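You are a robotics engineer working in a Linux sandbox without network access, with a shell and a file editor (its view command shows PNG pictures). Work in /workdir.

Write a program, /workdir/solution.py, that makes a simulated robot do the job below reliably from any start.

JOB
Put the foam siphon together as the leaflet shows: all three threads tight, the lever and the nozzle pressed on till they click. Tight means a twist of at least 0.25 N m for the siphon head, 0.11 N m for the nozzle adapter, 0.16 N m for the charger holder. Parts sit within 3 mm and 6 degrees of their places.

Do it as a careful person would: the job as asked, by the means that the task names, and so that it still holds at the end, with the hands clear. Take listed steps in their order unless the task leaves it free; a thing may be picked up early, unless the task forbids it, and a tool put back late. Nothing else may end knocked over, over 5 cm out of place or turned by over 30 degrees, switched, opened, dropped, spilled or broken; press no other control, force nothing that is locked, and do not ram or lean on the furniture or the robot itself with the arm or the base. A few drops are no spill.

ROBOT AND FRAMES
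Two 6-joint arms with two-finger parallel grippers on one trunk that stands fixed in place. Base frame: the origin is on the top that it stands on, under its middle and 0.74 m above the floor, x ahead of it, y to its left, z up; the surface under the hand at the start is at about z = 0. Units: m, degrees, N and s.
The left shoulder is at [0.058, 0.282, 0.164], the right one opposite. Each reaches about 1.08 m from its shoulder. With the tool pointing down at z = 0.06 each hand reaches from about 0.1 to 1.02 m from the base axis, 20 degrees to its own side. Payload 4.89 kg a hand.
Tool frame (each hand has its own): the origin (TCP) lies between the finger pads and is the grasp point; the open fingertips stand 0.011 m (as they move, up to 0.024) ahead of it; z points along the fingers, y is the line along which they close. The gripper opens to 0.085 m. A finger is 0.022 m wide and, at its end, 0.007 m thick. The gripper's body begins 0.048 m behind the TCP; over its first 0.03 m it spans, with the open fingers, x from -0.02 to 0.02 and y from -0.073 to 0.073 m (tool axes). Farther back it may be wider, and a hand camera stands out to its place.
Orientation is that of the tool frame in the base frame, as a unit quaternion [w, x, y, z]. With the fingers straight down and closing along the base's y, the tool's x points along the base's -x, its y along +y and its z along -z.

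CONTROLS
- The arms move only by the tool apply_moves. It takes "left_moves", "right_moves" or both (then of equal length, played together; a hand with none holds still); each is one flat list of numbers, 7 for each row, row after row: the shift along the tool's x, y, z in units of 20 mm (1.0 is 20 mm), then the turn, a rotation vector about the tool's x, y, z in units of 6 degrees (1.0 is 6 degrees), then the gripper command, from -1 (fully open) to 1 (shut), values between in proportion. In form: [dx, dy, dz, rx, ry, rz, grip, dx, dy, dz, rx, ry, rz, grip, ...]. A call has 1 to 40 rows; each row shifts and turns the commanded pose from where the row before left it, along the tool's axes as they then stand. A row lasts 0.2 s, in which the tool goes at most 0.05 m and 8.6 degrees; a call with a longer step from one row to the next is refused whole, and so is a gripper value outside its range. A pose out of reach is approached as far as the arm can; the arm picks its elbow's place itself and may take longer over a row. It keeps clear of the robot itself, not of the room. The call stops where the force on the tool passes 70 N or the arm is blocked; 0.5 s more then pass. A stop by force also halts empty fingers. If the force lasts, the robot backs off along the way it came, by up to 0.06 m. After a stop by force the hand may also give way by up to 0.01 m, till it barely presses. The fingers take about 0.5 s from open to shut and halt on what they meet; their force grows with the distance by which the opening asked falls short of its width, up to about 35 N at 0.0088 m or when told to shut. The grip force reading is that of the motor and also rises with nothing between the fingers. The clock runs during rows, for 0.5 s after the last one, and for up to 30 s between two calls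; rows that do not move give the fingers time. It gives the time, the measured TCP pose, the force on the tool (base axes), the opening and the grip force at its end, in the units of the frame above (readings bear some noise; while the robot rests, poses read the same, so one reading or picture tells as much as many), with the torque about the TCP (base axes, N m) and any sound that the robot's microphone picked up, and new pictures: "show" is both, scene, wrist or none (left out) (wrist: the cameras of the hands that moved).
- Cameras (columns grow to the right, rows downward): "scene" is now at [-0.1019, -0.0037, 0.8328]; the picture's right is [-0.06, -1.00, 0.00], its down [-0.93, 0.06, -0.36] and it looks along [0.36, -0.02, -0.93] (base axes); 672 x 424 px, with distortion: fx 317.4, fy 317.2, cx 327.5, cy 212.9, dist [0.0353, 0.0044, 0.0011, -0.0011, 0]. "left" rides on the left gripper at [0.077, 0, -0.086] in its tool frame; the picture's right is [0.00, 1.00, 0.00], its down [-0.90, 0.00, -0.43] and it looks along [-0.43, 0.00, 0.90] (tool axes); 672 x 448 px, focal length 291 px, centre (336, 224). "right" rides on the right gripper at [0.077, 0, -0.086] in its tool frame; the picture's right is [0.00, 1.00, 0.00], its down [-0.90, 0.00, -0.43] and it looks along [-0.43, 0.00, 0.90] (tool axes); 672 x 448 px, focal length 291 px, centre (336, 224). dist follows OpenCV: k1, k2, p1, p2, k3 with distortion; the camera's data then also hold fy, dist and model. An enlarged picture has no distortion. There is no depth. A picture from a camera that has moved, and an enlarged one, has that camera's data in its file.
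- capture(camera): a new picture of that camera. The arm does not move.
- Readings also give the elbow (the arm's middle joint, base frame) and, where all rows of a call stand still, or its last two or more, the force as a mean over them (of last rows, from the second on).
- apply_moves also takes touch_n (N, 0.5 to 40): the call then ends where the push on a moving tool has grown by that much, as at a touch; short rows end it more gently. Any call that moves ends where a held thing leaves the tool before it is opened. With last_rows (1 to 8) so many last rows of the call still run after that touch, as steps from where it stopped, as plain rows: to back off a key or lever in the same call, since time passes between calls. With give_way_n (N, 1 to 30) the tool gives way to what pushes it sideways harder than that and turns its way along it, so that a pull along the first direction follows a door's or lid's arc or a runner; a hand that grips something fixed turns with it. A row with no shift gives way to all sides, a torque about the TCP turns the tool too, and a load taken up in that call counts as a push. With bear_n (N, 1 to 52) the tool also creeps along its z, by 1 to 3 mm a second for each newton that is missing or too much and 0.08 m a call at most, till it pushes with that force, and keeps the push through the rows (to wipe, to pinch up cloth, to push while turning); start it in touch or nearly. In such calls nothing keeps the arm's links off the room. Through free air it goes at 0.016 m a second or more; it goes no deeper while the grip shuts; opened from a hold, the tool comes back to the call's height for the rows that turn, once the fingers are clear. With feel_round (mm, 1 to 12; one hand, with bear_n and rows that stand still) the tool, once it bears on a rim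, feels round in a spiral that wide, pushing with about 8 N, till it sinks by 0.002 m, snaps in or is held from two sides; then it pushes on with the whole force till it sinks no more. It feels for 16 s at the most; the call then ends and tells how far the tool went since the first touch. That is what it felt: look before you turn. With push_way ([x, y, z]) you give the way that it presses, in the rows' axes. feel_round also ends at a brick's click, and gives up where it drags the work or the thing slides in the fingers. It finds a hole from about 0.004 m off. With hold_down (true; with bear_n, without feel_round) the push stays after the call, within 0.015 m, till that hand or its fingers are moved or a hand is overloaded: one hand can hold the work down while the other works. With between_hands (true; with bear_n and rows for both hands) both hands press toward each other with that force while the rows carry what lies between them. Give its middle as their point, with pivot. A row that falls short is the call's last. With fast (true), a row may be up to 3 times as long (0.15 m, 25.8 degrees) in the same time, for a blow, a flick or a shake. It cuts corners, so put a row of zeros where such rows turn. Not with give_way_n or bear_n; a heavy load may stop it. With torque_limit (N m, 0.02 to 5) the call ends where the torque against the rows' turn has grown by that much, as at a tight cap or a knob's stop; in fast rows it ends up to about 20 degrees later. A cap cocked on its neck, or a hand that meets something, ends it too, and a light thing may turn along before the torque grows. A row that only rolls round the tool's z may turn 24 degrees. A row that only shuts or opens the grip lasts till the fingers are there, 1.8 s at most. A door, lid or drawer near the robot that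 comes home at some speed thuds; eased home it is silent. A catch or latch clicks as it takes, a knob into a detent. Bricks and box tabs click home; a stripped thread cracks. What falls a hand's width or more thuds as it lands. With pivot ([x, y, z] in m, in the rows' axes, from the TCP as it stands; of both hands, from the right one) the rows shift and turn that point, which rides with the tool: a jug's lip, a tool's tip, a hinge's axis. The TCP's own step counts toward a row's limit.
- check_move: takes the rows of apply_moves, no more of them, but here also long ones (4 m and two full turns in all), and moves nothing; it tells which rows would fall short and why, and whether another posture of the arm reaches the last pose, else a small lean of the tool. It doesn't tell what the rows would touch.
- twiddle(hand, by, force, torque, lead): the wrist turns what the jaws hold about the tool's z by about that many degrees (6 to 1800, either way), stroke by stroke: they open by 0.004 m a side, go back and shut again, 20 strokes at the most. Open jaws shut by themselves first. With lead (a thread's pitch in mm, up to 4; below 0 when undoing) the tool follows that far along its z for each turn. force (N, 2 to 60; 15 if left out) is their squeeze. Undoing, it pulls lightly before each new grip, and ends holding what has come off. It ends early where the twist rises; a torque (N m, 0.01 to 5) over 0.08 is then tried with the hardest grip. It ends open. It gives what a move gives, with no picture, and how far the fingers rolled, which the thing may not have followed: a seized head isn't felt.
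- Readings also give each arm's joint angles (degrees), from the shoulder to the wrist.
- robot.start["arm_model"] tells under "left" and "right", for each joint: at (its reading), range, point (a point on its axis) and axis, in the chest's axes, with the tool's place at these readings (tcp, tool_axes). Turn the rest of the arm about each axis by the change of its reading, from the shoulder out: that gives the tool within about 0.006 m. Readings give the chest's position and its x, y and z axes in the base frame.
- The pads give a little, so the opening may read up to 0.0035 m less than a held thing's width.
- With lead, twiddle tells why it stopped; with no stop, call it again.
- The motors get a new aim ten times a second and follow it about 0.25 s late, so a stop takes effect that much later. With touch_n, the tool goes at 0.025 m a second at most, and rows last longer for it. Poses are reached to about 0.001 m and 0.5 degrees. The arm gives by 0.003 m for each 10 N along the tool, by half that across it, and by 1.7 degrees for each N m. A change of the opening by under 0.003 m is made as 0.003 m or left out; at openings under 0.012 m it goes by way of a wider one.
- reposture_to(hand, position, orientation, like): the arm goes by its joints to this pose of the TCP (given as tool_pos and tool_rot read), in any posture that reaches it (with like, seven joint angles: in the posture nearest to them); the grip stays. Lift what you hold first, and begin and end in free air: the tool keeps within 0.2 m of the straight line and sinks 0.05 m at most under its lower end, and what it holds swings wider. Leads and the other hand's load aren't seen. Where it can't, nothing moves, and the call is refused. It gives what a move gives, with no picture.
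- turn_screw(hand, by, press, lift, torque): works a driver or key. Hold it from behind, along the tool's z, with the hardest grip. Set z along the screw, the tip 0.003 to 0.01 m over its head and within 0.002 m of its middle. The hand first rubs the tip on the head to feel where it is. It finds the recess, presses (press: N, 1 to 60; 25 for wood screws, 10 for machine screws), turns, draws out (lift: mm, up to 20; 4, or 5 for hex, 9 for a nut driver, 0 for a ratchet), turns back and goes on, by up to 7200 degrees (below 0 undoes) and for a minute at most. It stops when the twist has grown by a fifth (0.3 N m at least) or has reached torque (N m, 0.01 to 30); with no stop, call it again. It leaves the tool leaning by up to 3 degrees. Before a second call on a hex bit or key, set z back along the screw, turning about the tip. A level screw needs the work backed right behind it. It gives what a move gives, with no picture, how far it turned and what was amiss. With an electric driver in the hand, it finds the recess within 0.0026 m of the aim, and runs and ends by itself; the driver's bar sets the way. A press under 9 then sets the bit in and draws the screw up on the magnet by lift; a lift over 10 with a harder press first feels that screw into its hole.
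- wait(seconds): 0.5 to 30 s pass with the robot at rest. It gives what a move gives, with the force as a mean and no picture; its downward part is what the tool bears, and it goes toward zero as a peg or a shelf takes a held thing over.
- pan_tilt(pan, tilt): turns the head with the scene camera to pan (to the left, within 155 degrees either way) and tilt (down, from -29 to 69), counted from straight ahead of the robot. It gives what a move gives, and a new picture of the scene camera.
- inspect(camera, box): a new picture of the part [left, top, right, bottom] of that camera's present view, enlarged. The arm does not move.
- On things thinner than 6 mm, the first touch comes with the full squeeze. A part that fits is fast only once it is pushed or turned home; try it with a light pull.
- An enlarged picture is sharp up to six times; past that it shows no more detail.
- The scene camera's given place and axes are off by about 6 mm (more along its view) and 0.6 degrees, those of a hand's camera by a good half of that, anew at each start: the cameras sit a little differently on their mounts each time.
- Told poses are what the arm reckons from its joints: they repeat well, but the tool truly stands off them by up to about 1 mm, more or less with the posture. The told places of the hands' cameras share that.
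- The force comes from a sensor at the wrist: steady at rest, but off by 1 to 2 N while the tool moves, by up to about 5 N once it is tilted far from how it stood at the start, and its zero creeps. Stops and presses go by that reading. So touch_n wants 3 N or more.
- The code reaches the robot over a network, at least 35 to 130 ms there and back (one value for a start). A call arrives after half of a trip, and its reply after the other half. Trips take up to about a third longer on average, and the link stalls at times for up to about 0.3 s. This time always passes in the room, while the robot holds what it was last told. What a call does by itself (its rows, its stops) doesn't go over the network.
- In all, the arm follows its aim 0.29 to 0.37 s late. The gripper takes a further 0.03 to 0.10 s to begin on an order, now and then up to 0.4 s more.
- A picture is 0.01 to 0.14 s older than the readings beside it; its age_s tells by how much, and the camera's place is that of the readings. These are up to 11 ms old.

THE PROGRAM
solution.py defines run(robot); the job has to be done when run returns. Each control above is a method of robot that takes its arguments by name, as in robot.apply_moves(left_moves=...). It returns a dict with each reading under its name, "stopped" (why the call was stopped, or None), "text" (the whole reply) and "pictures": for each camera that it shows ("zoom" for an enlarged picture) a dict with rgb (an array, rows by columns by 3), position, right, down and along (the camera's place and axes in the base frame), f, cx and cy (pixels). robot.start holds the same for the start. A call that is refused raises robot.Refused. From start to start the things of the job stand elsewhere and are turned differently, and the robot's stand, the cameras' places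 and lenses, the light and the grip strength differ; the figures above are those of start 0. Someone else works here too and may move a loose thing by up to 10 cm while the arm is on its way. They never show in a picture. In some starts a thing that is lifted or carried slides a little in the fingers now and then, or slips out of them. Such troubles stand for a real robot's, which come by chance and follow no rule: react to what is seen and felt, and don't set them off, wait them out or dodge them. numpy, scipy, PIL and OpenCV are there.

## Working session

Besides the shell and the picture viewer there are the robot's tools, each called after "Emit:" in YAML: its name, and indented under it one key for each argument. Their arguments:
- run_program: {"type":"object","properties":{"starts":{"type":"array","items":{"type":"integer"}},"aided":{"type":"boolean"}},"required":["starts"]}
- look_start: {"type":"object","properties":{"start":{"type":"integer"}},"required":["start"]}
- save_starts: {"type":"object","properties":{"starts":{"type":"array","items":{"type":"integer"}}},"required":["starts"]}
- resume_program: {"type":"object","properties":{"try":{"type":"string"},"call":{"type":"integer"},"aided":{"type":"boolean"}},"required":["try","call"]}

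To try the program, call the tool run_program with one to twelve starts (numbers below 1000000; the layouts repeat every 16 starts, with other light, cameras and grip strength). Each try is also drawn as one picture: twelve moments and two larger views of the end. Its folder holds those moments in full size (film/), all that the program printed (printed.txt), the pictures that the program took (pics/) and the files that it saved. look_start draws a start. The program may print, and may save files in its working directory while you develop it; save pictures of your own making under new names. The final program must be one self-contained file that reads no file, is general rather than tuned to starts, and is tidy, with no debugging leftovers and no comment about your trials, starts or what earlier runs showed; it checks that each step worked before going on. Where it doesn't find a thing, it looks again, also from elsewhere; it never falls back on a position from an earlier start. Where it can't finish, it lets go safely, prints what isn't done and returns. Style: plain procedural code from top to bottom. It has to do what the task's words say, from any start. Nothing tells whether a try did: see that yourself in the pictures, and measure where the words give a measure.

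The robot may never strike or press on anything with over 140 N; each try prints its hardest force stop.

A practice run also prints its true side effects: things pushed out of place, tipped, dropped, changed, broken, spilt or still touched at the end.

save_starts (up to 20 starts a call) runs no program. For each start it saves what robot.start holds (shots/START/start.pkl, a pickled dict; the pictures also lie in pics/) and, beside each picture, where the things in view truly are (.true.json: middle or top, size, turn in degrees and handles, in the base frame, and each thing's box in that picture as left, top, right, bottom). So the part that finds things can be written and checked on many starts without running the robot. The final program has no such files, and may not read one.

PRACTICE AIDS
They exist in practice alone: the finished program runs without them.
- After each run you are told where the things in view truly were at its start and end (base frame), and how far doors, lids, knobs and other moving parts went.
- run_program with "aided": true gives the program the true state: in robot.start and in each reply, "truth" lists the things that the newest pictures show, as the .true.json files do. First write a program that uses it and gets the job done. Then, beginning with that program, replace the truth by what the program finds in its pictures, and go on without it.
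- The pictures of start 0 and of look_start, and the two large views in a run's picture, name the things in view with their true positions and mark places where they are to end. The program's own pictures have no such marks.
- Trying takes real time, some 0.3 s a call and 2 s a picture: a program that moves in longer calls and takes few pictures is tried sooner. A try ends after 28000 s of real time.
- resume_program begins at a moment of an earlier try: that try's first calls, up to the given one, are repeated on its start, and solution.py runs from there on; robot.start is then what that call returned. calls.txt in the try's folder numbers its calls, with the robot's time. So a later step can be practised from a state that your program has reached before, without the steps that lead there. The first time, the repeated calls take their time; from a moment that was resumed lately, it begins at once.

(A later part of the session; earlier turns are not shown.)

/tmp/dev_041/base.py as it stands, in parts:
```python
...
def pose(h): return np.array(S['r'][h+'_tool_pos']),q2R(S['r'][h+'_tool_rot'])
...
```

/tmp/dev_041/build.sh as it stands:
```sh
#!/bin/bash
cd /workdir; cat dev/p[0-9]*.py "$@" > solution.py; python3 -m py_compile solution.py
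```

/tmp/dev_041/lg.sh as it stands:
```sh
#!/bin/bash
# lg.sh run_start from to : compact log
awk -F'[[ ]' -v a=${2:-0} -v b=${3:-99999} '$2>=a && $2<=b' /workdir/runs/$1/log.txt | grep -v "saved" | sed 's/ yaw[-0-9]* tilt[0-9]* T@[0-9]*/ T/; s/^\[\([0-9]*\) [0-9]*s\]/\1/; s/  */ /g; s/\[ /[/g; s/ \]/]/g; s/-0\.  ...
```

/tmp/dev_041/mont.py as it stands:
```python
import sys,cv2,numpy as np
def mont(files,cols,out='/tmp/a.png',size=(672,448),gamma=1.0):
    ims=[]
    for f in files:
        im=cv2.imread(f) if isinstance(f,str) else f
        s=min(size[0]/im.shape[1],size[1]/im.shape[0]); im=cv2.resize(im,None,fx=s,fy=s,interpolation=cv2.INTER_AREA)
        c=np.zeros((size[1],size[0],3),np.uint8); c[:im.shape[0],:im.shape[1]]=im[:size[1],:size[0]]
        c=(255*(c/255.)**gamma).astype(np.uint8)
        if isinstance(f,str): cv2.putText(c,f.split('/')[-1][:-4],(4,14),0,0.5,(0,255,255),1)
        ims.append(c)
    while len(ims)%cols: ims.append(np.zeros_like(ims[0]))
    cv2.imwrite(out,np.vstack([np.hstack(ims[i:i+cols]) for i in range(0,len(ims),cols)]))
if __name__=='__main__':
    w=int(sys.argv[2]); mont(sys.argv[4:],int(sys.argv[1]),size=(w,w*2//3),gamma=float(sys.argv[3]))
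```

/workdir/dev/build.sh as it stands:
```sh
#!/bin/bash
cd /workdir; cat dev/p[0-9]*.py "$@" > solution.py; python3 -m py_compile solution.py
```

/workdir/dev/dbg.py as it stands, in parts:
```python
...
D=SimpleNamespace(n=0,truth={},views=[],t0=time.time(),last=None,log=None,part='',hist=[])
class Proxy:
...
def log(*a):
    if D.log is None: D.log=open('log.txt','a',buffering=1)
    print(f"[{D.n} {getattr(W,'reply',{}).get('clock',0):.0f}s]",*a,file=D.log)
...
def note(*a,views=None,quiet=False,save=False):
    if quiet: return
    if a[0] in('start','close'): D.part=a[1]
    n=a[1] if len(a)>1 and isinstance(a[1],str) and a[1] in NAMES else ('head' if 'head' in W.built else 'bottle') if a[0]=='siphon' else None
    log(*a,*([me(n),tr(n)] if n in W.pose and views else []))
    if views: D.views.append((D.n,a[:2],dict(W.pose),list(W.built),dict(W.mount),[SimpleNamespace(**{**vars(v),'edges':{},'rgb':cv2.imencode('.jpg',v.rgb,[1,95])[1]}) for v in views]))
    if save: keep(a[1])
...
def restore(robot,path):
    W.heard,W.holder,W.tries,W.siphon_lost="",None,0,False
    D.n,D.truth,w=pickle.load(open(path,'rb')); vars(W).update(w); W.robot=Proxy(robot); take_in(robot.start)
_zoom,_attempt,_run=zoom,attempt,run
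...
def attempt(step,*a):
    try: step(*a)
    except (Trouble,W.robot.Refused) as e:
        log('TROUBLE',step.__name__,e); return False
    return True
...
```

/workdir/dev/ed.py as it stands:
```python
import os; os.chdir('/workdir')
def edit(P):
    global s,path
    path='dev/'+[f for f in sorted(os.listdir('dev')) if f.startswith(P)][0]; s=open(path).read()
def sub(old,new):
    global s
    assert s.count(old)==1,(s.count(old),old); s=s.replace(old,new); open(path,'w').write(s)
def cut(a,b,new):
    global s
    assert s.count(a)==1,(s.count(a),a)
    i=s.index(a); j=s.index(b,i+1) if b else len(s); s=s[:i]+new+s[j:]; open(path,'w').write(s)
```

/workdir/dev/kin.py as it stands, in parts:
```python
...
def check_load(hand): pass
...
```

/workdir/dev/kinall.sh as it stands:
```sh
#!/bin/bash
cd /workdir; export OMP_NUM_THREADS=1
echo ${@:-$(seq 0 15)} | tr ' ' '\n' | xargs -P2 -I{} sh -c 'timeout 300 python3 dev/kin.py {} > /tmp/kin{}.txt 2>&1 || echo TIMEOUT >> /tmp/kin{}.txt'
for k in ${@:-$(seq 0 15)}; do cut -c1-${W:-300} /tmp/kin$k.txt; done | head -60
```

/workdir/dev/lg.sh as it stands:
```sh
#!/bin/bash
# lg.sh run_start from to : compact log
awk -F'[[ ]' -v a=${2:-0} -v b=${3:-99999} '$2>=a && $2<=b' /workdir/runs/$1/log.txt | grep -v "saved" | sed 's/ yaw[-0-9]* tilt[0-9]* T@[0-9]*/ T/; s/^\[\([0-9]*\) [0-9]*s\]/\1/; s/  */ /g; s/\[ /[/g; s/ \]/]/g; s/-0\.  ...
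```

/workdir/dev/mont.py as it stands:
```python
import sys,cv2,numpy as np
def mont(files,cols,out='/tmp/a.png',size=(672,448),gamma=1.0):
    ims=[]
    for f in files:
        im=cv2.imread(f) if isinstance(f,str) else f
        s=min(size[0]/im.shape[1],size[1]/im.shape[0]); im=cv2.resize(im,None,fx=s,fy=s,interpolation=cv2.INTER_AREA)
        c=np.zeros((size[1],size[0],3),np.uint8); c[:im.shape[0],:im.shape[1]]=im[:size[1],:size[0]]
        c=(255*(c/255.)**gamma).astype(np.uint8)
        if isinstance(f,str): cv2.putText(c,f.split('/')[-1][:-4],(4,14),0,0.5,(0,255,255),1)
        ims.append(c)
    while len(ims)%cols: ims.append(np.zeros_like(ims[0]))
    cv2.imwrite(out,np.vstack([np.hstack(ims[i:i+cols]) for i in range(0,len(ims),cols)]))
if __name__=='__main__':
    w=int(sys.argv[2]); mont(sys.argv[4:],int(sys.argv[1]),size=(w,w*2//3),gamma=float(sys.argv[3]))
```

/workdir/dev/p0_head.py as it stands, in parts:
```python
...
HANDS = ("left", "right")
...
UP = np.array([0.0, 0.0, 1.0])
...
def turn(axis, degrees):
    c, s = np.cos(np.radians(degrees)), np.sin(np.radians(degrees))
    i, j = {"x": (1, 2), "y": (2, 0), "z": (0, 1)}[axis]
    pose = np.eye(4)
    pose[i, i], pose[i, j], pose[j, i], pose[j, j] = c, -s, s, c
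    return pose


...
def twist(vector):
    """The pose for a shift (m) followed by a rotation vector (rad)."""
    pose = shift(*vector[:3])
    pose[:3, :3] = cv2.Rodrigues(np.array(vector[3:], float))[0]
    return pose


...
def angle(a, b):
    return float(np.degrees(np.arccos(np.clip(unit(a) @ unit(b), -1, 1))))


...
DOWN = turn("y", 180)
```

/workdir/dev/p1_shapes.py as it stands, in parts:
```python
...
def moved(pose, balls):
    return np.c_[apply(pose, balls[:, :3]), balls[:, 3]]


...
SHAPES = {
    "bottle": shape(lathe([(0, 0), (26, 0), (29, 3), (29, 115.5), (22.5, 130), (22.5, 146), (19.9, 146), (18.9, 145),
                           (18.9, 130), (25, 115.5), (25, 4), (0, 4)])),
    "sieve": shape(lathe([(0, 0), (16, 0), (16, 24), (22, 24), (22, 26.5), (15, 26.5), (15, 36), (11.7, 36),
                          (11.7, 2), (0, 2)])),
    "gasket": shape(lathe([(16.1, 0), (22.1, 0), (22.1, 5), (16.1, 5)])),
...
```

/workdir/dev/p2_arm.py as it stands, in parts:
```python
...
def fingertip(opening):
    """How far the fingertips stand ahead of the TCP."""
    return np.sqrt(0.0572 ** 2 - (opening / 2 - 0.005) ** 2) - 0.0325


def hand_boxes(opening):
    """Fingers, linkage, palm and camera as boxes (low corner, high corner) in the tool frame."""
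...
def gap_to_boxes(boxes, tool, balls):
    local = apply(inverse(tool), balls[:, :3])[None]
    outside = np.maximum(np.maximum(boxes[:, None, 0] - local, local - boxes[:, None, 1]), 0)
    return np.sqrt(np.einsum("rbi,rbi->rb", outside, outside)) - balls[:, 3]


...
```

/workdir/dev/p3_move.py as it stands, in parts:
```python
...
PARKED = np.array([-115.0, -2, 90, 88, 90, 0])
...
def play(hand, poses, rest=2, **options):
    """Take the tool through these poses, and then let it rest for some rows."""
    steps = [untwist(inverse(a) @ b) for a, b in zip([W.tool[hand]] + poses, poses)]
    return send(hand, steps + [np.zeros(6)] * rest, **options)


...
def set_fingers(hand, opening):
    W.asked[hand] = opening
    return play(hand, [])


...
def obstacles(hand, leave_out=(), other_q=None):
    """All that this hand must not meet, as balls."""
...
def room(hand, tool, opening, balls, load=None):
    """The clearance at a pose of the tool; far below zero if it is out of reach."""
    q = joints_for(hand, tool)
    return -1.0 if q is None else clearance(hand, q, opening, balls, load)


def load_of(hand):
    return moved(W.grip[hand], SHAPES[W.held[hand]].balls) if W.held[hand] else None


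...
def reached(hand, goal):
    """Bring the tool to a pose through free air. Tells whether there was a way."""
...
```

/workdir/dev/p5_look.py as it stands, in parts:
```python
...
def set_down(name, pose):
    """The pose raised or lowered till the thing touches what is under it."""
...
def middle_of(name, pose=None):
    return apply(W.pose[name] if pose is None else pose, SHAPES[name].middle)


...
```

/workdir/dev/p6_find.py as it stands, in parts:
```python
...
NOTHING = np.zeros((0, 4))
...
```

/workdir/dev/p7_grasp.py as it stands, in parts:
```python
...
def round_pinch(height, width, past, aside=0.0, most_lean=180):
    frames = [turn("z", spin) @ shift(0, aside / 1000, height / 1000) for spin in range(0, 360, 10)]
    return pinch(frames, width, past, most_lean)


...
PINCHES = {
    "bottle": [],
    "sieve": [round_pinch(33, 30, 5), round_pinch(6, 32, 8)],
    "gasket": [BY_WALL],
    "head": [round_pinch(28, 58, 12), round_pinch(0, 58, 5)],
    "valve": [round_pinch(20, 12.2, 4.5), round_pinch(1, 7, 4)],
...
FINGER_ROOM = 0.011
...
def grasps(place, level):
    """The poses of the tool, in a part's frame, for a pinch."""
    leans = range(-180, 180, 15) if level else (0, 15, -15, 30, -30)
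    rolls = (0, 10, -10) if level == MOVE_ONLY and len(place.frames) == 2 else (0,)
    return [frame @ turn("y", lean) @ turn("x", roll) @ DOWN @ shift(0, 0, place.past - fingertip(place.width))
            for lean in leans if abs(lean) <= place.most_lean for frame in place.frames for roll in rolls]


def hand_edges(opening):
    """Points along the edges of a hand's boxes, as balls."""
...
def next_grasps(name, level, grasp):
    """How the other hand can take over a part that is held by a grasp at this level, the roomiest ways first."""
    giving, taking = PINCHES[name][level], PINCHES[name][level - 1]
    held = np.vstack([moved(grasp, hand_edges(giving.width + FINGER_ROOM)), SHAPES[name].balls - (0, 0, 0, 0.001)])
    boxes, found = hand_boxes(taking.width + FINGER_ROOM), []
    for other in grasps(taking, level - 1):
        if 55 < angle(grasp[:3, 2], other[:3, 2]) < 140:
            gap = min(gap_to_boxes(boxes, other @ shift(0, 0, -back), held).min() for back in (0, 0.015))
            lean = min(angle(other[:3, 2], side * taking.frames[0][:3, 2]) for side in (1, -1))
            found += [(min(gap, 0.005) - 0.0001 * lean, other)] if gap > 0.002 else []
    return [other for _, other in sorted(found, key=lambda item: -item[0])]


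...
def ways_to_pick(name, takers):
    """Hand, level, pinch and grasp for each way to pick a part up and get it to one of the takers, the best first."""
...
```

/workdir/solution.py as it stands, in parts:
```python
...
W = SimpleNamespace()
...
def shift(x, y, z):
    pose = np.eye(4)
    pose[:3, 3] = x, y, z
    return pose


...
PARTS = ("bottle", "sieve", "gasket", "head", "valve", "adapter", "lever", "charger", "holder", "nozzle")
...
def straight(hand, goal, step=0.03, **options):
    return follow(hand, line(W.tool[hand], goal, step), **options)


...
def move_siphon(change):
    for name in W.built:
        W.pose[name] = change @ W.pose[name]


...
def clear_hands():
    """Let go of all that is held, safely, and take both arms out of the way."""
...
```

```bash
cd /workdir; cat > dev/t1.py <<'EOF'
_put_in,_check_stand=put_in,check_stand
T=SimpleNamespace(done=set(),n=0)
def put_in(name,plan):
    if name=='sieve' and name not in T.done:
        T.done.add(name); move_siphon(shift(0.03,-0.075,0)); plan.hover=shift(0.03,-0.075,0)@plan.hover; straight(plan.hand,plan.hover); log('CORRUPT')
    _put_in(name,plan)
def check_stand(hand):
    if D.part in('head','adapter') and D.part not in T.done:
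        T.n+=1
        if T.n==(2 if D.part=='head' else 1):
            T.done.add(D.part); T.n=0; move_siphon(shift(0.06,0.05,0) if D.part=='head' else shift(-0.03,-0.025,0)); log('CORRUPT')
    _check_stand(hand)
def run1(robot):
    restore(robot,'/workdir/runs/054_start32/state_sieve.pkl')
    for name in PARTS[1:6]:
        for W.tries in range(5):
            note("start",name,W.tries)
            if attempt(add_part,name): break
            clear_hands()
        else: break
    clear_hands()
EOF
dev/build.sh dev/dbg.py; cp solution.py /tmp/k.py; head -7 dev/kin.py; dev/build.sh dev/dbg.py dev/t1.py; (W=300 dev/kinall.sh > /tmp/kinall.out 2>&1 &)
```

```text
# kinematic dry run of the planning logic on cached layouts (no pictures)
exec(open('/workdir/dev/off.py').read())
import traceback
D=SimpleNamespace(last=None); K=SimpleNamespace(width={h:0 for h in HANDS},clock=0,calls=0,out=[],twist=0)
def extra(): return ''
def note(*a,**k):
    if a[0] in("way","plan","laid","spots","drag"): K.out.append(' '.join(map(str,a[:1]+a[2:] if a[0]=='plan' else a)))
```

Emit:
resume_program:
  try: "054_start32"
  call: 39
  aided: true

```text
start 32: the program ran to its end; ended at 688 s after 242 calls; force stops 0; side effects: none; picture: runs/056_start32/film.png
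truly, at the start (base frame, m): siphon bottle middle [0.295, 0.043, 0.073], turned -170.0 degrees; infusion sieve middle [0.38, 0.203, 0.018], turned -84.0 degrees; head gasket middle [0.24, 0.15, 0.023], turned 90.0 degrees; piston valve middle [0.178, 0.19, 0.012], turned 179.0 degrees; gas charger middle [0.144, -0.162, 0.033], turned 38.0 degrees; siphon head middle [0.087, 0.148, 0.028], turned 38.0 degrees; nozzle adapter middle [0.205, -0.216, 0.011], turned 28.0 degrees; siphon lever middle [0.406, 0.116, 0.008], turned -36.0 degrees; charger holder middle [0.161, 0.053, 0.015], turned -117.0 degrees; foam nozzle middle [0.111, -0.018, 0.008], turned 63.0 degrees; siphon leaflet middle [0.587, 0.033, 0.133], turned -90.0 degrees; soda gun leaflet middle [0.579, -0.64, 0.133], turned -90.0 degrees; gun valve middle [0.348, -0.401, 0.029], turned 90.0 degrees; gun valve middle [0.348, -0.449, 0.029], turned 90.0 degrees; sieve rack middle [0.28, 0.195, 0.017], turned -90.0 degrees; gun valve middle [0.303, -0.401, 0.029], turned 90.0 degrees
truly, at the end (base frame, m): siphon bottle middle [0.295, 0.043, 0.073], turned -170.0 degrees; infusion sieve middle [0.191, -0.096, 0.02], turned -160.0 degrees; head gasket middle [0.24, 0.15, 0.023], turned 90.0 degrees; piston valve middle [0.178, 0.19, 0.012], turned 179.0 degrees; gas charger middle [0.144, -0.163, 0.033], turned 38.0 degrees; siphon head middle [0.087, 0.148, 0.028], turned 38.0 degrees; nozzle adapter middle [0.205, -0.216, 0.011], turned 28.0 degrees; siphon lever middle [0.406, 0.116, 0.008], turned -36.0 degrees; charger holder middle [0.161, 0.053, 0.015], turned -117.0 degrees; foam nozzle middle [0.111, -0.018, 0.008], turned 63.0 degrees
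calls 281 real 483
```

```bash
cd /workdir; W=150 dev/lg.sh 056_start32 39 400 | sed 's/ yaw[-0-9]* tilt0//g' | head -70; grep -c . /tmp/kinall.out; grep '!!\|TIMEOUT\|Error' /tmp/kinall.out
```

```text
39 start sieve 0
44 close sieve 0.75 [379.7 203.5 18] T[380 203 18]
44 way right 0 0 30
47 hover sieve 0.56 [0.2 -0.2 0 0 0 0] [379.7 203.5 18] T[380 203 18]
52 load sieve 0.55 0.55 [-0.1 -0.1 0 0 0.4 0] [379.7 203.1 77.8] T[380 203 78]
52 plan sieve right 340 False
54 siphon 1 0.76 [0.1 -0.2 0 -0.1 0 0] [295 43.8 73] T[295 43 73]
58 siphon 2 0.6 [-0.1 0 0.2 -0.2 0 0] [294.9 43.8 73] T[295 43 73]
59 CORRUPT
60 load sieve 0.57 0.54 [0.2 -0.1 -0.1 -0.3 -0.2 0] [349.9 -0.1 213.7] T[350 0 214]
64 in sieve [0.2 0.1 118.7 -0.1 0 -0.3]
65 HEARD thud
70 siphon 2 0.06 [6.3 8.3 0 0.1 0.3 0] [324.9 -31.2 73] T[295 43 73]
72 siphon 2 0.05 [-3 -6.8 -0.2 0 -0.1 0] [324.9 -31.2 73] T[295 43 73]
74 siphon 2 0.04 [-0.3 -7.8 0 0.1 0 0] [324.9 -31.2 73] T[295 43 73]
74 TROUBLE add_part the sieve doesn't sit in its seat
76 start sieve 1
95 siphon 2 0.68 [-0.3 -0.5 -0.1 0.2 0 0] [294.6 43.7 73] T[295 43 73]
100 close sieve 0.0 [324.9 -31.2 140] T[332 8 20] yaw-172 tilt75
107 close sieve 0.11 [324.9 -31.2 140] T[332 8 20] yaw-172 tilt75
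127 close sieve 0.65 [332.3 7.8 19.9] T[332 8 20] yaw-172 tilt75
133 drag sieve left 28 0.053 0.0444 [0.0773 -0.0207 0]
141 close sieve 0.65 [412.4 -13.5 19.9] T[412 -14 20] yaw-167 tilt75
141 way left -1 1 32
144 hover sieve 0.37 [-0.4 0.1 0 0 0 -0.1] [412.4 -13.5 19.9] T[412 -14 20] yaw-167 tilt75
149 load sieve 0.29 0.48 [-1.5 0 -2.9 0 5.7 0] [411.7 -13 80.6] T[412 -13 80] yaw-169 tilt75
152 laid sieve [0.18 -0.1 0]
159 close sieve 0.63 [181.8 -98.4 19.9] T[182 -99 20] yaw178 tilt75
159 way left -1 1 32
162 hover sieve 0.46 [-0.3 0 0.1 0.1 -0.1 -0.2] [181.8 -98.4 19.9] T[182 -99 20] yaw178 tilt75
167 load sieve 0.6 0.62 [0 0.1 0.1 0.1 0.9 0.4] [182.1 -97.8 79.7] T[183 -97 80] yaw177 tilt74
167 TROUBLE add_part the sieve can't be got into a fit grip
169 laid sieve [0.18 -0.1 0]
173 start sieve 2
179 close sieve 0.63 [180.9 -99.2 19.9] T[181 -99 20] yaw175 tilt75
179 way left -1 1 32
182 hover sieve 0.47 [-0.4 0.1 0.1 0 -0.1 -0.2] [180.9 -99.2 19.9] T[181 -99 20] yaw175 tilt75
187 load sieve 0.6 0.61 [-0.4 0 0.6 0 0.5 -0.1] [180.4 -98.9 79.2] T[181 -99 79] yaw173 tilt75
189 laid sieve [0.18 -0.1 0]
196 close sieve 0.64 [180.9 -100.4 19.9] T[181 -101 20] yaw177 tilt75
196 way left -1 1 32
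199 hover sieve 0.46 [0 0.3 0.1 0.1 -0.1 -0.4] [180.9 -100.4 19.9] T[181 -101 20] yaw177 tilt75
204 load sieve 0.61 0.61 [0 0.1 0.1 0 0.2 0] [181.3 -99.7 80] T[182 -99 79] yaw173 tilt75
204 TROUBLE add_part the sieve can't be got into a fit grip
207 laid sieve [0.18 -0.1 0]
211 start sieve 3
216 close sieve 0.58 [180.9 -99.5 20.7] T[181 -100 20] yaw178 tilt75
216 way left 0 47 30
222 hover sieve 0.58 [0.2 -0.1 0 0 -0.1 -0.1] [180.9 -99.5 20.7] T[181 -100 20] yaw178 tilt75
227 TROUBLE add_part the fingers closed to 0.000 m on the sieve
229 start sieve 4
246 close sieve 0.64 [138.4 -130.3 19.9] T[139 -131 20] yaw-143 tilt75
246 way left -1 10 32
249 hover sieve 0.41 [0.2 -0.3 0 0 0 0.3] [138.4 -130.3 19.9] T[139 -131 20] yaw-143 tilt75
254 load sieve 0.27 0.46 [-1.4 0 -3.7 0 5.4 0] [131.1 -138.2 79.2] T[131 -138 79] yaw-143 tilt75
257 laid sieve [0.18 -0.1 0]
266 close sieve 0.61 [185.5 -99.5 19.9] T[185 -100 20] yaw-154 tilt75
266 way right -1 1 32
269 hover sieve 0.37 [-0.7 -0.2 0 0 0 -0.4] [185.5 -99.5 19.9] T[185 -100 20] yaw-154 tilt75
274 load sieve 0.17 0.49 [-1.3 0.1 -4.7 0 5.5 0.2] [184.7 -99.8 80] T[185 -100 80] yaw-153 tilt75
274 TROUBLE add_part the sieve can't be got into a fit grip
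277 laid sieve [0.18 -0.1 0]
32
```

```bash
cd /workdir; export OMP_NUM_THREADS=1; grep -v '^layout' /tmp/kinall.out | wc -l; cat dev/off.py | head -30; cat > dev/rests.py <<'EOF'
exec(open('/workdir/dev/off.py').read())
import pickle,sys,collections
def note(*a,**k): pass
n,tr,w=pickle.load(open('/workdir/runs/054_start32/state_sieve.pkl','rb')); vars(W).update(w)
W.q={h:PARKED.copy() for h in HANDS}; W.tries=0
base={k:W.pose[k] for k in ('leaflet','black rack','bottle')}
for name in sys.argv[1:] or PARTS[1:]:
    for lv,p in list(enumerate(PINCHES[name]))[1:]:
        c=collections.Counter()
        for lean in range(-180,180,15):
            g=p.frames[0]@turn('y',lean)@DOWN@shift(0,0,p.past-fingertip(p.width)); c[lean]=len(next_grasps(name,lv,g))
        print(name,'level',lv,{k:v for k,v in c.items() if v})
    for r,rest in enumerate(SHAPES[name].rests):
        out=[]
        for yaw in (0,60,150,200,290):
            W.pose=dict(base); W.pose[name]=set_down(name,shift(.3,-.2,0)@turn('z',yaw)@rest@shift(*-SHAPES[name].middle))
            way=next(ways_to_pick(name,HANDS),None); out.append(None if way is None else way[1])
        print('   rest',r,out)
EOF
python3 dev/rests.py
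```

```text
16
import pickle,sys,glob,time,os
os.chdir('/workdir'); sys.path.insert(0,'dev')
from mont import mont
for f in sorted(glob.glob('dev/p[0-9]*.py')): exec(compile(open(f).read(),f,'exec'))
np.set_printoptions(precision=4,suppress=True,linewidth=160)
def fake(start=0):
    s=pickle.load(open(f'shots/{start}/start.pkl','rb')); begin(SimpleNamespace(start=s))
def mkview(h,T,p,opening=0.085):
    W.tool[h]=T; W.opening[h]=opening; return make_view(h,p)
def load_survey(d):
    o,t=pickle.load(open(d+'/out.pkl','rb')); fake()
    return [mkview(h,T,p) for h,T,p in o if h in HANDS],[mkview(h[:-1],T,p) for h,T,p in o if h not in HANDS],t
def draw(view,shape,pose,spacing=0.0007,blockers=None,gamma=0.8,im=None,up=1,col=None):
    if im is None:
        im=(255*(view.rgb[:,:,::-1]/255)**gamma).astype('uint8').copy()
        if up!=1: im=cv2.resize(im,None,fx=up,fy=up,interpolation=cv2.INTER_CUBIC)
    P,T,w=outline(shape,pose,view,spacing,blockers)
    for u,k in zip((project(view,apply(pose,P))+.5)*up-.5,w): cv2.circle(im,tuple((u*16).astype(int)),12,col or ((0,0,255) if k>.6 else (0,255,0)),-1,cv2.LINE_AA,4)
    return im
def mm(p): return (untwist(p)*[1e3,1e3,1e3,57.3,57.3,57.3]).round(2)
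NAMES={'bottle':'siphon bottle','sieve':'infusion sieve','gasket':'head gasket','head':'siphon head','valve':'piston valve','adapter':'nozzle adapter','charger':'gas charger','holder':'charger holder','nozzle':'foam nozzle','lever':'siphon lever','black rack':'sieve rack','white rack':'charger rack','blue rack':'valve rack','leaflet':'siphon leaflet'}
def survey_of(k):
    d=glob.glob(f'runs/00[89]_start{k}')[0]; V,pads,t=pickle.load(open(d+'/out.pkl','rb')); fake(k)
    for v in V:
        W.q=v.q; w=make_view(v.hand,dict(position=v.told[:3,3],right=v.told[:3,0],down=v.told[:3,1],along=v.told[:3,2],rgb=v.rgb,f=v.f,cx=v.middle[0]+.5,cy=v.middle[1]+.5))
        v.tool,v.robot=w.tool,w.robot
    c=f'/tmp/mountc{k}.pkl'
    if not os.path.exists(c):
        for h in HANDS:
            for v in pads[h]: v.tool=np.eye(4)
sieve level 1 {}
   rest 0 [0, 0, 0, 0, 0]
   rest 1 [-1, -1, -1, -1, -1]
   rest 2 [-1, -1, -1, -1, -1]
   rest 0 [0, 0, 0, 0, 0]
   rest 1 [0, 0, 0, 0, 0]
   rest 2 [-1, -1, -1, -1, -1]
head level 1 {-165: 22, -150: 60, -135: 128, -120: 166, -105: 180, -90: 174, -75: 23, -60: 2, 60: 2, 75: 19, 90: 157, 105: 177, 120: 166, 135: 128, 150: 60, 165: 22}
   rest 0 [0, 0, 0, 0, 0]
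   rest 1 [1, 1, 1, 1, 1]
   rest 2 [1, 1, 1, 1, 1]
valve level 1 {-165: 22, -150: 54, -135: 114, -120: 120, -105: 100, -90: 58, -75: 6, 75: 6, 90: 58, 105: 100, 120: 120, 135: 114, 150: 54, 165: 22}
   rest 0 [0, 0, 0, 0, 0]
   rest 1 [1, 1, 1, 1, 1]
   rest 2 [1, 1, 1, 1, 1]
adapter level 1 {-165: 8, -150: 32, -135: 74, -120: 78, -105: 62, -90: 38, -75: 2, 90: 38, 105: 62, 120: 78, 135: 74, 150: 32, 165: 8}
   rest 0 [1, 1, 1, 1, 1]
   rest 1 [0, 0, 0, 0, 0]
lever level 1 {-180: 8, -165: 10, -150: 10, -135: 10, -120: 8, -105: 8, -90: 6, -75: 8, -60: 8, -45: 10, -30: 10, -15: 10, 0: 8}
lever level 2 {-45: 18, -30: 22, -15: 26, 0: 30, 15: 28, 30: 18, 45: 20, 60: 20, 75: 20, 90: 24, 105: 26, 120: 26, 135: 26, 150: 22, 165: 18}
   rest 0 [1, 1, 1, 1, 1]
   rest 1 [1, 1, 1, 1, 1]
   rest 2 [2, 2, 2, 2, 2]
   rest 3 [0, 0, 0, 0, 0]
charger level 1 {-165: 22, -150: 56, -135: 118, -120: 142, -105: 142, -90: 138, -75: 24, -60: 2, 60: 2, 75: 15, 90: 135, 105: 141, 120: 142, 135: 118, 150: 56, 165: 22}
   rest 0 [0, 0, 0, 0, 0]
   rest 1 [1, 1, 1, 1, 1]
holder level 1 {-165: 22, -150: 60, -135: 128, -120: 166, -105: 180, -90: 180, -75: 55, -60: 5, 60: 2, 75: 35, 90: 169, 105: 177, 120: 166, 135: 128, 150: 60, 165: 22}
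   rest 0 [1, 1, 1, 1, 1]
   rest 1 [0, 0, 0, 0, 0]
   rest 2 [1, 1, 1, 1, 1]
nozzle level 1 {-165: 18, -150: 46, -135: 108, -120: 114, -105: 110, -90: 76, -75: 4, 75: 2, 90: 76, 105: 110, 120: 114, 135: 108, 150: 46, 165: 18}
   rest 0 [1, 1, 1, 1, 1]
   rest 1 [0, 0, 0, 0, 0]
   rest 2 [1, 1, 1, 1, 1]
```

```bash
cd /workdir; export OMP_NUM_THREADS=1; cat > /tmp/s.py <<'EOF'
exec(open('/workdir/dev/off.py').read())
name='sieve'; giving,taking=PINCHES[name][1],PINCHES[name][0]
print(SHAPES[name].balls[[0,-1]],np.unique(SHAPES[name].balls[:,2]))
boxes=hand_boxes(taking.width+FINGER_ROOM)
for lean in (75,90,105,120,150,180):
    g=giving.frames[0]@turn('y',lean)@DOWN@shift(0,0,giving.past-fingertip(giving.width))
    held=moved(g,hand_edges(giving.width+FINGER_ROOM)); r=[]
    for o in grasps(taking,0):
        if 55<angle(g[:3,2],o[:3,2])<140:
            r.append((gap_to_boxes(boxes,o,held).min(),gap_to_boxes(boxes,o,SHAPES[name].balls).min(),angle(o[:3,2],-UP)))
    r=np.array(r).reshape(-1,3); s=r[r[:,2]<1]
    print(lean,len(r),(r[:,0]>.002).sum(),'straight',(s[:,0]>.002).sum(),s[:,0].max(initial=-1).round(4),'own',s[:,1].max(initial=-1).round(4),r[:,1].max(initial=-1).round(4))
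print(fingertip(.03),fingertip(.041))
EOF
python3 /tmp/s.py
```

```text
[[0.0083 0.     0.0079 0.0088]
 [0.     0.     0.0281 0.0088]] [0.0079 0.018  0.0281]
75 162 53 straight 5 0.007 own -0.0016 -0.0016
90 180 169 straight 36 0.0123 own -0.0016 -0.0016
105 180 177 straight 36 0.0184 own -0.0016 -0.0016
120 166 166 straight 36 0.0221 own -0.0016 -0.0016
150 60 60 straight 0 -1.0 own -1.0 -0.0017
180 0 0 straight 0 -1.0 own -1.0 -1.0
0.023819090901753735 0.02255987649822691
```

```bash
cd /workdir; export OMP_NUM_THREADS=1; grep -h -A1 'close sieve' runs/0[45][49]_start*/log.txt | grep way | cut -d']' -f2 | sort | uniq -c; cat > /tmp/e.py <<'EOF'
exec(open('/workdir/dev/ed.py').read())
edit('p7')
sub('''"sieve": [round_pinch(33, 30, 5), ''','''"sieve": [round_pinch(33, 30, 5, most_lean=0), ''')
sub('''    held = np.vstack([moved(grasp, hand_edges(giving.width + FINGER_ROOM)), SHAPES[name].balls - (0, 0, 0, 0.001)])
''','''    own = NOTHING if name == "sieve" else SHAPES[name].balls - (0, 0, 0, 0.001)  # the sieve's balls overstate its flange
    held = np.vstack([moved(grasp, hand_edges(giving.width + FINGER_ROOM)), own])
''')
sub('''0.001)  # the sieve's balls overstate its flange''','''0.001)  # its balls overstate its flange''')
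EOF
python3 /tmp/e.py; python3 dev/rests.py sieve; dev/build.sh dev/dbg.py dev/t1.py
```

```text
      1  way left 0 30 30
     22  way right 0 0 30
      5  way right 0 15 30
      2  way right 0 7 30
sieve level 1 {-135: 36, -120: 36, -105: 36, -90: 36, -75: 16, -60: 2, 75: 5, 90: 36, 105: 36, 120: 36, 135: 36}
   rest 0 [0, 0, 0, 0, 0]
   rest 1 [1, 1, 1, 1, 1]
   rest 2 [1, 1, 1, 1, 1]
```

```bash
cd /workdir; export OMP_NUM_THREADS=1; cat > /tmp/e.py <<'EOF'
exec(open('/workdir/dev/ed.py').read())
edit('p7')
sub('''"sieve": [round_pinch(33, 30, 5, most_lean=0), ''','''"sieve": [round_pinch(33, 30, 5), ''')
EOF
python3 /tmp/e.py; python3 dev/rests.py sieve; dev/build.sh dev/dbg.py dev/t1.py
```

```text
sieve level 1 {-165: 22, -150: 60, -135: 128, -120: 166, -105: 180, -90: 180, -75: 87, -60: 10, 60: 7, 75: 53, 90: 169, 105: 177, 120: 166, 135: 128, 150: 60, 165: 22}
   rest 0 [0, 0, 0, 0, 0]
   rest 1 [1, 1, 1, 1, 1]
   rest 2 [1, 1, 1, 1, 1]
```

Emit:
resume_program:
  try: "054_start32"
  call: 39
  aided: true

```text
start 32: the program ran to its end; ended at 1100 s after 512 calls; force stops 0; side effects: none; picture: runs/057_start32/film.png
truly, at the start (base frame, m): siphon bottle middle [0.295, 0.043, 0.073], turned -170.0 degrees; infusion sieve middle [0.38, 0.203, 0.018], turned -84.0 degrees; head gasket middle [0.24, 0.15, 0.023], turned 90.0 degrees; piston valve middle [0.178, 0.19, 0.012], turned 179.0 degrees; gas charger middle [0.144, -0.162, 0.033], turned 38.0 degrees; siphon head middle [0.087, 0.148, 0.028], turned 38.0 degrees; nozzle adapter middle [0.205, -0.216, 0.011], turned 28.0 degrees; siphon lever middle [0.406, 0.116, 0.008], turned -36.0 degrees; charger holder middle [0.161, 0.053, 0.015], turned -117.0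 degrees; foam nozzle middle [0.111, -0.018, 0.008], turned 63.0 degrees; siphon leaflet middle [0.587, 0.033, 0.133], turned -90.0 degrees; soda gun leaflet middle [0.579, -0.64, 0.133], turned -90.0 degrees; gun valve middle [0.348, -0.401, 0.029], turned 90.0 degrees; gun valve middle [0.348, -0.449, 0.029], turned 90.0 degrees; sieve rack middle [0.28, 0.195, 0.017], turned -90.0 degrees; gun valve middle [0.303, -0.401, 0.029], turned 90.0 degrees
truly, at the end (base frame, m): siphon bottle middle [0.294, 0.043, 0.073], turned -177.0 degrees; infusion sieve middle [0.295, 0.043, 0.14], turned -77.0 degrees; head gasket middle [0.294, 0.043, 0.15], turned 95.0 degrees; piston valve middle [0.28, 0.05, 0.18], turned 114.0 degrees; gas charger middle [0.144, -0.162, 0.033], turned 38.0 degrees; siphon head middle [0.294, 0.043, 0.162], turned -30.0 degrees; nozzle adapter middle [0.281, 0.05, 0.189], turned -72.0 degrees; siphon lever middle [0.409, 0.121, 0.008], turned -6.0 degrees; charger holder middle [0.161, 0.053, 0.015], turned -117.0 degrees; foam nozzle middle [0.111, -0.018, 0.008], turned 63.0 degrees
calls 551 real 1158
```

```bash
cd /workdir; W=130 dev/lg.sh 057_start32 76 600 | sed 's/ yaw[-0-9]* tilt0//g' | grep -v ' hover \| load \|squared\|nudged' | cut -c1-110 | head -64
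```

```text
76 start sieve 1
94 siphon 2 0.72 [-0.4 -0.5 -0.1 0.1 0.1 0] [294.6 43.8 73] T[295 43 73]
99 close sieve 0.01 [325 -31.1 140] T[373 62 20] yaw-71 tilt75
107 close sieve 0.12 [325 -31.1 140] T[373 62 20] yaw-71 tilt75
126 close sieve 0.56 [372.6 62.5 19.9] T[373 62 20] yaw-71 tilt75
126 way left 1 1 32
140 meet sieve 0.8 [0.4 0.1 0.6 -0.2 -0.3 0] [240.1 -145.5 102.8] T[240 -146 103] yaw-75 tilt28
146 plan sieve right 0 True
150 siphon 1 0.76 [0.4 0 0 -0.1 -0.1 0] [295 43.8 73] T[295 43 73]
153 siphon 1 0.78 [-0.1 0 0 -0.1 -0.1 0] [294.9 43.7 73] T[295 43 73]
156 siphon 1 0.78 [0.1 0 0 -0.1 -0.1 0] [295 43.8 73] T[295 43 73]
163 siphon 2 0.77 [-0.3 -0.3 0.5 -0.1 -0.2 0] [294.7 43.5 73] T[295 43 73]
168 in sieve [0.3 0 122 0 0.1 0.2]
174 siphon 2 0.63 [0.4 -0.2 0.9 0.3 0.1 0] [295 43.3 73] T[295 43 73]
174 seat sieve [0.4 0.39] [0.5 -0.1 0.1 -0.4 -0.2 0] [295 43.3 140] T[295 43 140]
176 start gasket 0
183 close gasket 0.77 [240 150.5 22.5] T[240 150 23]
183 way right -1 0 44
189 light 0.0432 2.1 0.0441
194 laid gasket [0.28 0.2 0]
201 close gasket 0.82 [279.8 199.9 10.5] T[279 199 11]
201 way right 0 0 10
210 plan gasket right 0 False
212 siphon 1 0.56 [0.3 0 0 -0.3 0.2 0] [295.3 43.3 73] T[295 43 73]
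216 siphon 2 0.53 [-0.3 0.3 0.8 -0.2 0.1 0] [295 43.6 73] T[295 43 73]
221 in gasket [-0.5 0.3 37.9 0.1 -0.1 -0.1]
224 T@224[294 44 151] T[295 43 140]
256 siphon 2 0.59 [0.4 -0.5 0 -0.2 0.4 0] [295.5 43.1 73] T[295 43 73]
256 seat gasket [0.52 0.52] [0 0.9 -0.7 3.2 -0.8 0] [295.5 43.1 151] T[295 44 151]
256 start head 0
261 close head 0.69 [87 148.2 28] T[87 148 28]
261 way right 0 15 58
269 plan head right 0 True
271 siphon 1 0.43 [-0.7 0.3 0 0.1 -0.2 0] [294.8 43.4 73] T[295 43 73]
273 CORRUPT
274 siphon 1 0.0 [-8 -8 0 0 0 0] [354.8 93.4 73] T[295 43 73]
278 siphon 2 0.19 [-7.3 -7.8 0.3 0 -0.5 0] [354.8 93.4 73] T[295 43 73]
278 TROUBLE take_places the siphon isn't where it stood
296 siphon 2 0.43 [0.4 -0.2 -0.1 0 0.3 0] [295.1 43.5 73] T[295 43 73]
296 plan head right 340 True
298 siphon 1 0.41 [-0.3 -0.5 0 -0.2 -0.4 0] [294.9 43 73] T[295 43 73]
302 siphon 1 0.42 [-0.1 0.1 0 -0.4 -0.6 0] [294.8 43 73] T[295 43 73]
305 siphon 1 0.41 [0 -0.1 0 -0.3 -0.6 0] [294.8 42.9 73] T[295 43 73]
312 siphon 2 0.39 [0.2 0.3 0.4 -0.2 0 0] [295 43.2 73] T[294 43 73]
317 in head [-0.2 -0.2 140.3 -0.2 -0.1 0]
323 siphon 2 0.56 [-0.3 -0.5 -0.2 0 0.3 -0.2] [294.7 42.8 168] T[294 43 168]
323 seat head [0.58 0.58] [-0.1 0.1 -0.2 0.1 0.2 0.1] [294.7 42.8 168] T[294 43 168]
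350 stroke -53 [0.08, 0.02, -0.19] [0.7, -0.4, 0.2] 0.0577 stopped in row 4 (right hand): the torque grew by t
355 tight head 0.32 0.49 0.68
361 siphon 2 0.58 [-0.5 -0.7 0 0.2 -0.1 -6.2] [294.2 42.1 162.3] T[294 42 162]
361 seat head [0.53 0.53] [-0.2 0.4 0 0.6 0.3 0.1] [294.2 42.1 162.3] T[294 42 162]
363 start valve 0
370 close valve 0.83 [178.2 190.1 12] T[178 190 12]
370 way right 0 0 12
378 plan valve right 300 False
380 siphon 1 0.62 [0.1 -0.3 0 0 0.2 0.1] [294.3 41.8 162.3] T[294 42 162]
384 siphon 2 0.52 [0.1 -0.1 0.2 0.1 -0.1 0.2] [294.3 41.7 162.3] T[294 42 162]
389 in valve [-0.6 0 33.8 -0.1 0.2 -0.1]
395 siphon 2 0.56 [-0.1 0.3 -0.2 -0.1 -0.1 -0.6] [294.2 42 162.3] T[294 42 162]
395 seat valve [0.49 0.49] [-0.1 0.7 -0.2 2.3 -1.3 0] [280.5 48.9 180.3] T[280 49 180]
395 start adapter 0
402 close adapter 0.72 [204.5 -216.7 10.4] T[205 -216 11] yaw28 tilt90
402 way left 1 4 21
418 meet adapter 0.88 [0 0.4 -0.7 1.1 0.1 -0.1] [233 213.9 111.6] T[233 214 111] yaw-56 tilt44
```

```bash
cd /workdir; cat > dev/t1.py <<'EOF'
_pick_up,_stand_bottle=pick_up,stand_bottle
T=SimpleNamespace(todo=None)
def pick_up(name,takers):
    hand,level=_pick_up(name,takers)
    if name in T.todo:
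        T.todo.remove(name); m=middle_of(name)
        for k in range(40):
            pose=shift(*m)@shift(*T.rng.uniform(-.03,.03,2),.02)@twist(np.r_[0,0,0,np.radians(50-k)*turn('z',T.rng.uniform(0,360))[:3,0]])@shift(*-m)@W.tool[hand]
            if room(hand,pose,min(W.opening[hand]+.02,.085),obstacles(hand),load_of(hand))>.005 and reached(hand,pose): break
        log('INJECT drop',name,k)
        W.held[hand]=None; set_fingers(hand,min(W.opening[hand]+.02,.085)); play(hand,[],5); set_fingers(hand,0); W.held[hand]=name; check_load(hand)
    return hand,level
def stand_bottle():
    if 'bottle' in T.todo: pick_up('bottle',HANDS)
    _stand_bottle()
def run1(robot):
    T.rng=np.random.default_rng(int(np.asarray(robot.start['pictures']['scene']['rgb']).sum()))
    T.todo=[str(p) for p in T.rng.choice(PARTS,4,replace=False)]; print('drops',T.todo)
    _run(Proxy(robot))
EOF
dev/build.sh dev/dbg.py dev/t1.py
```

```text
(no output)
```

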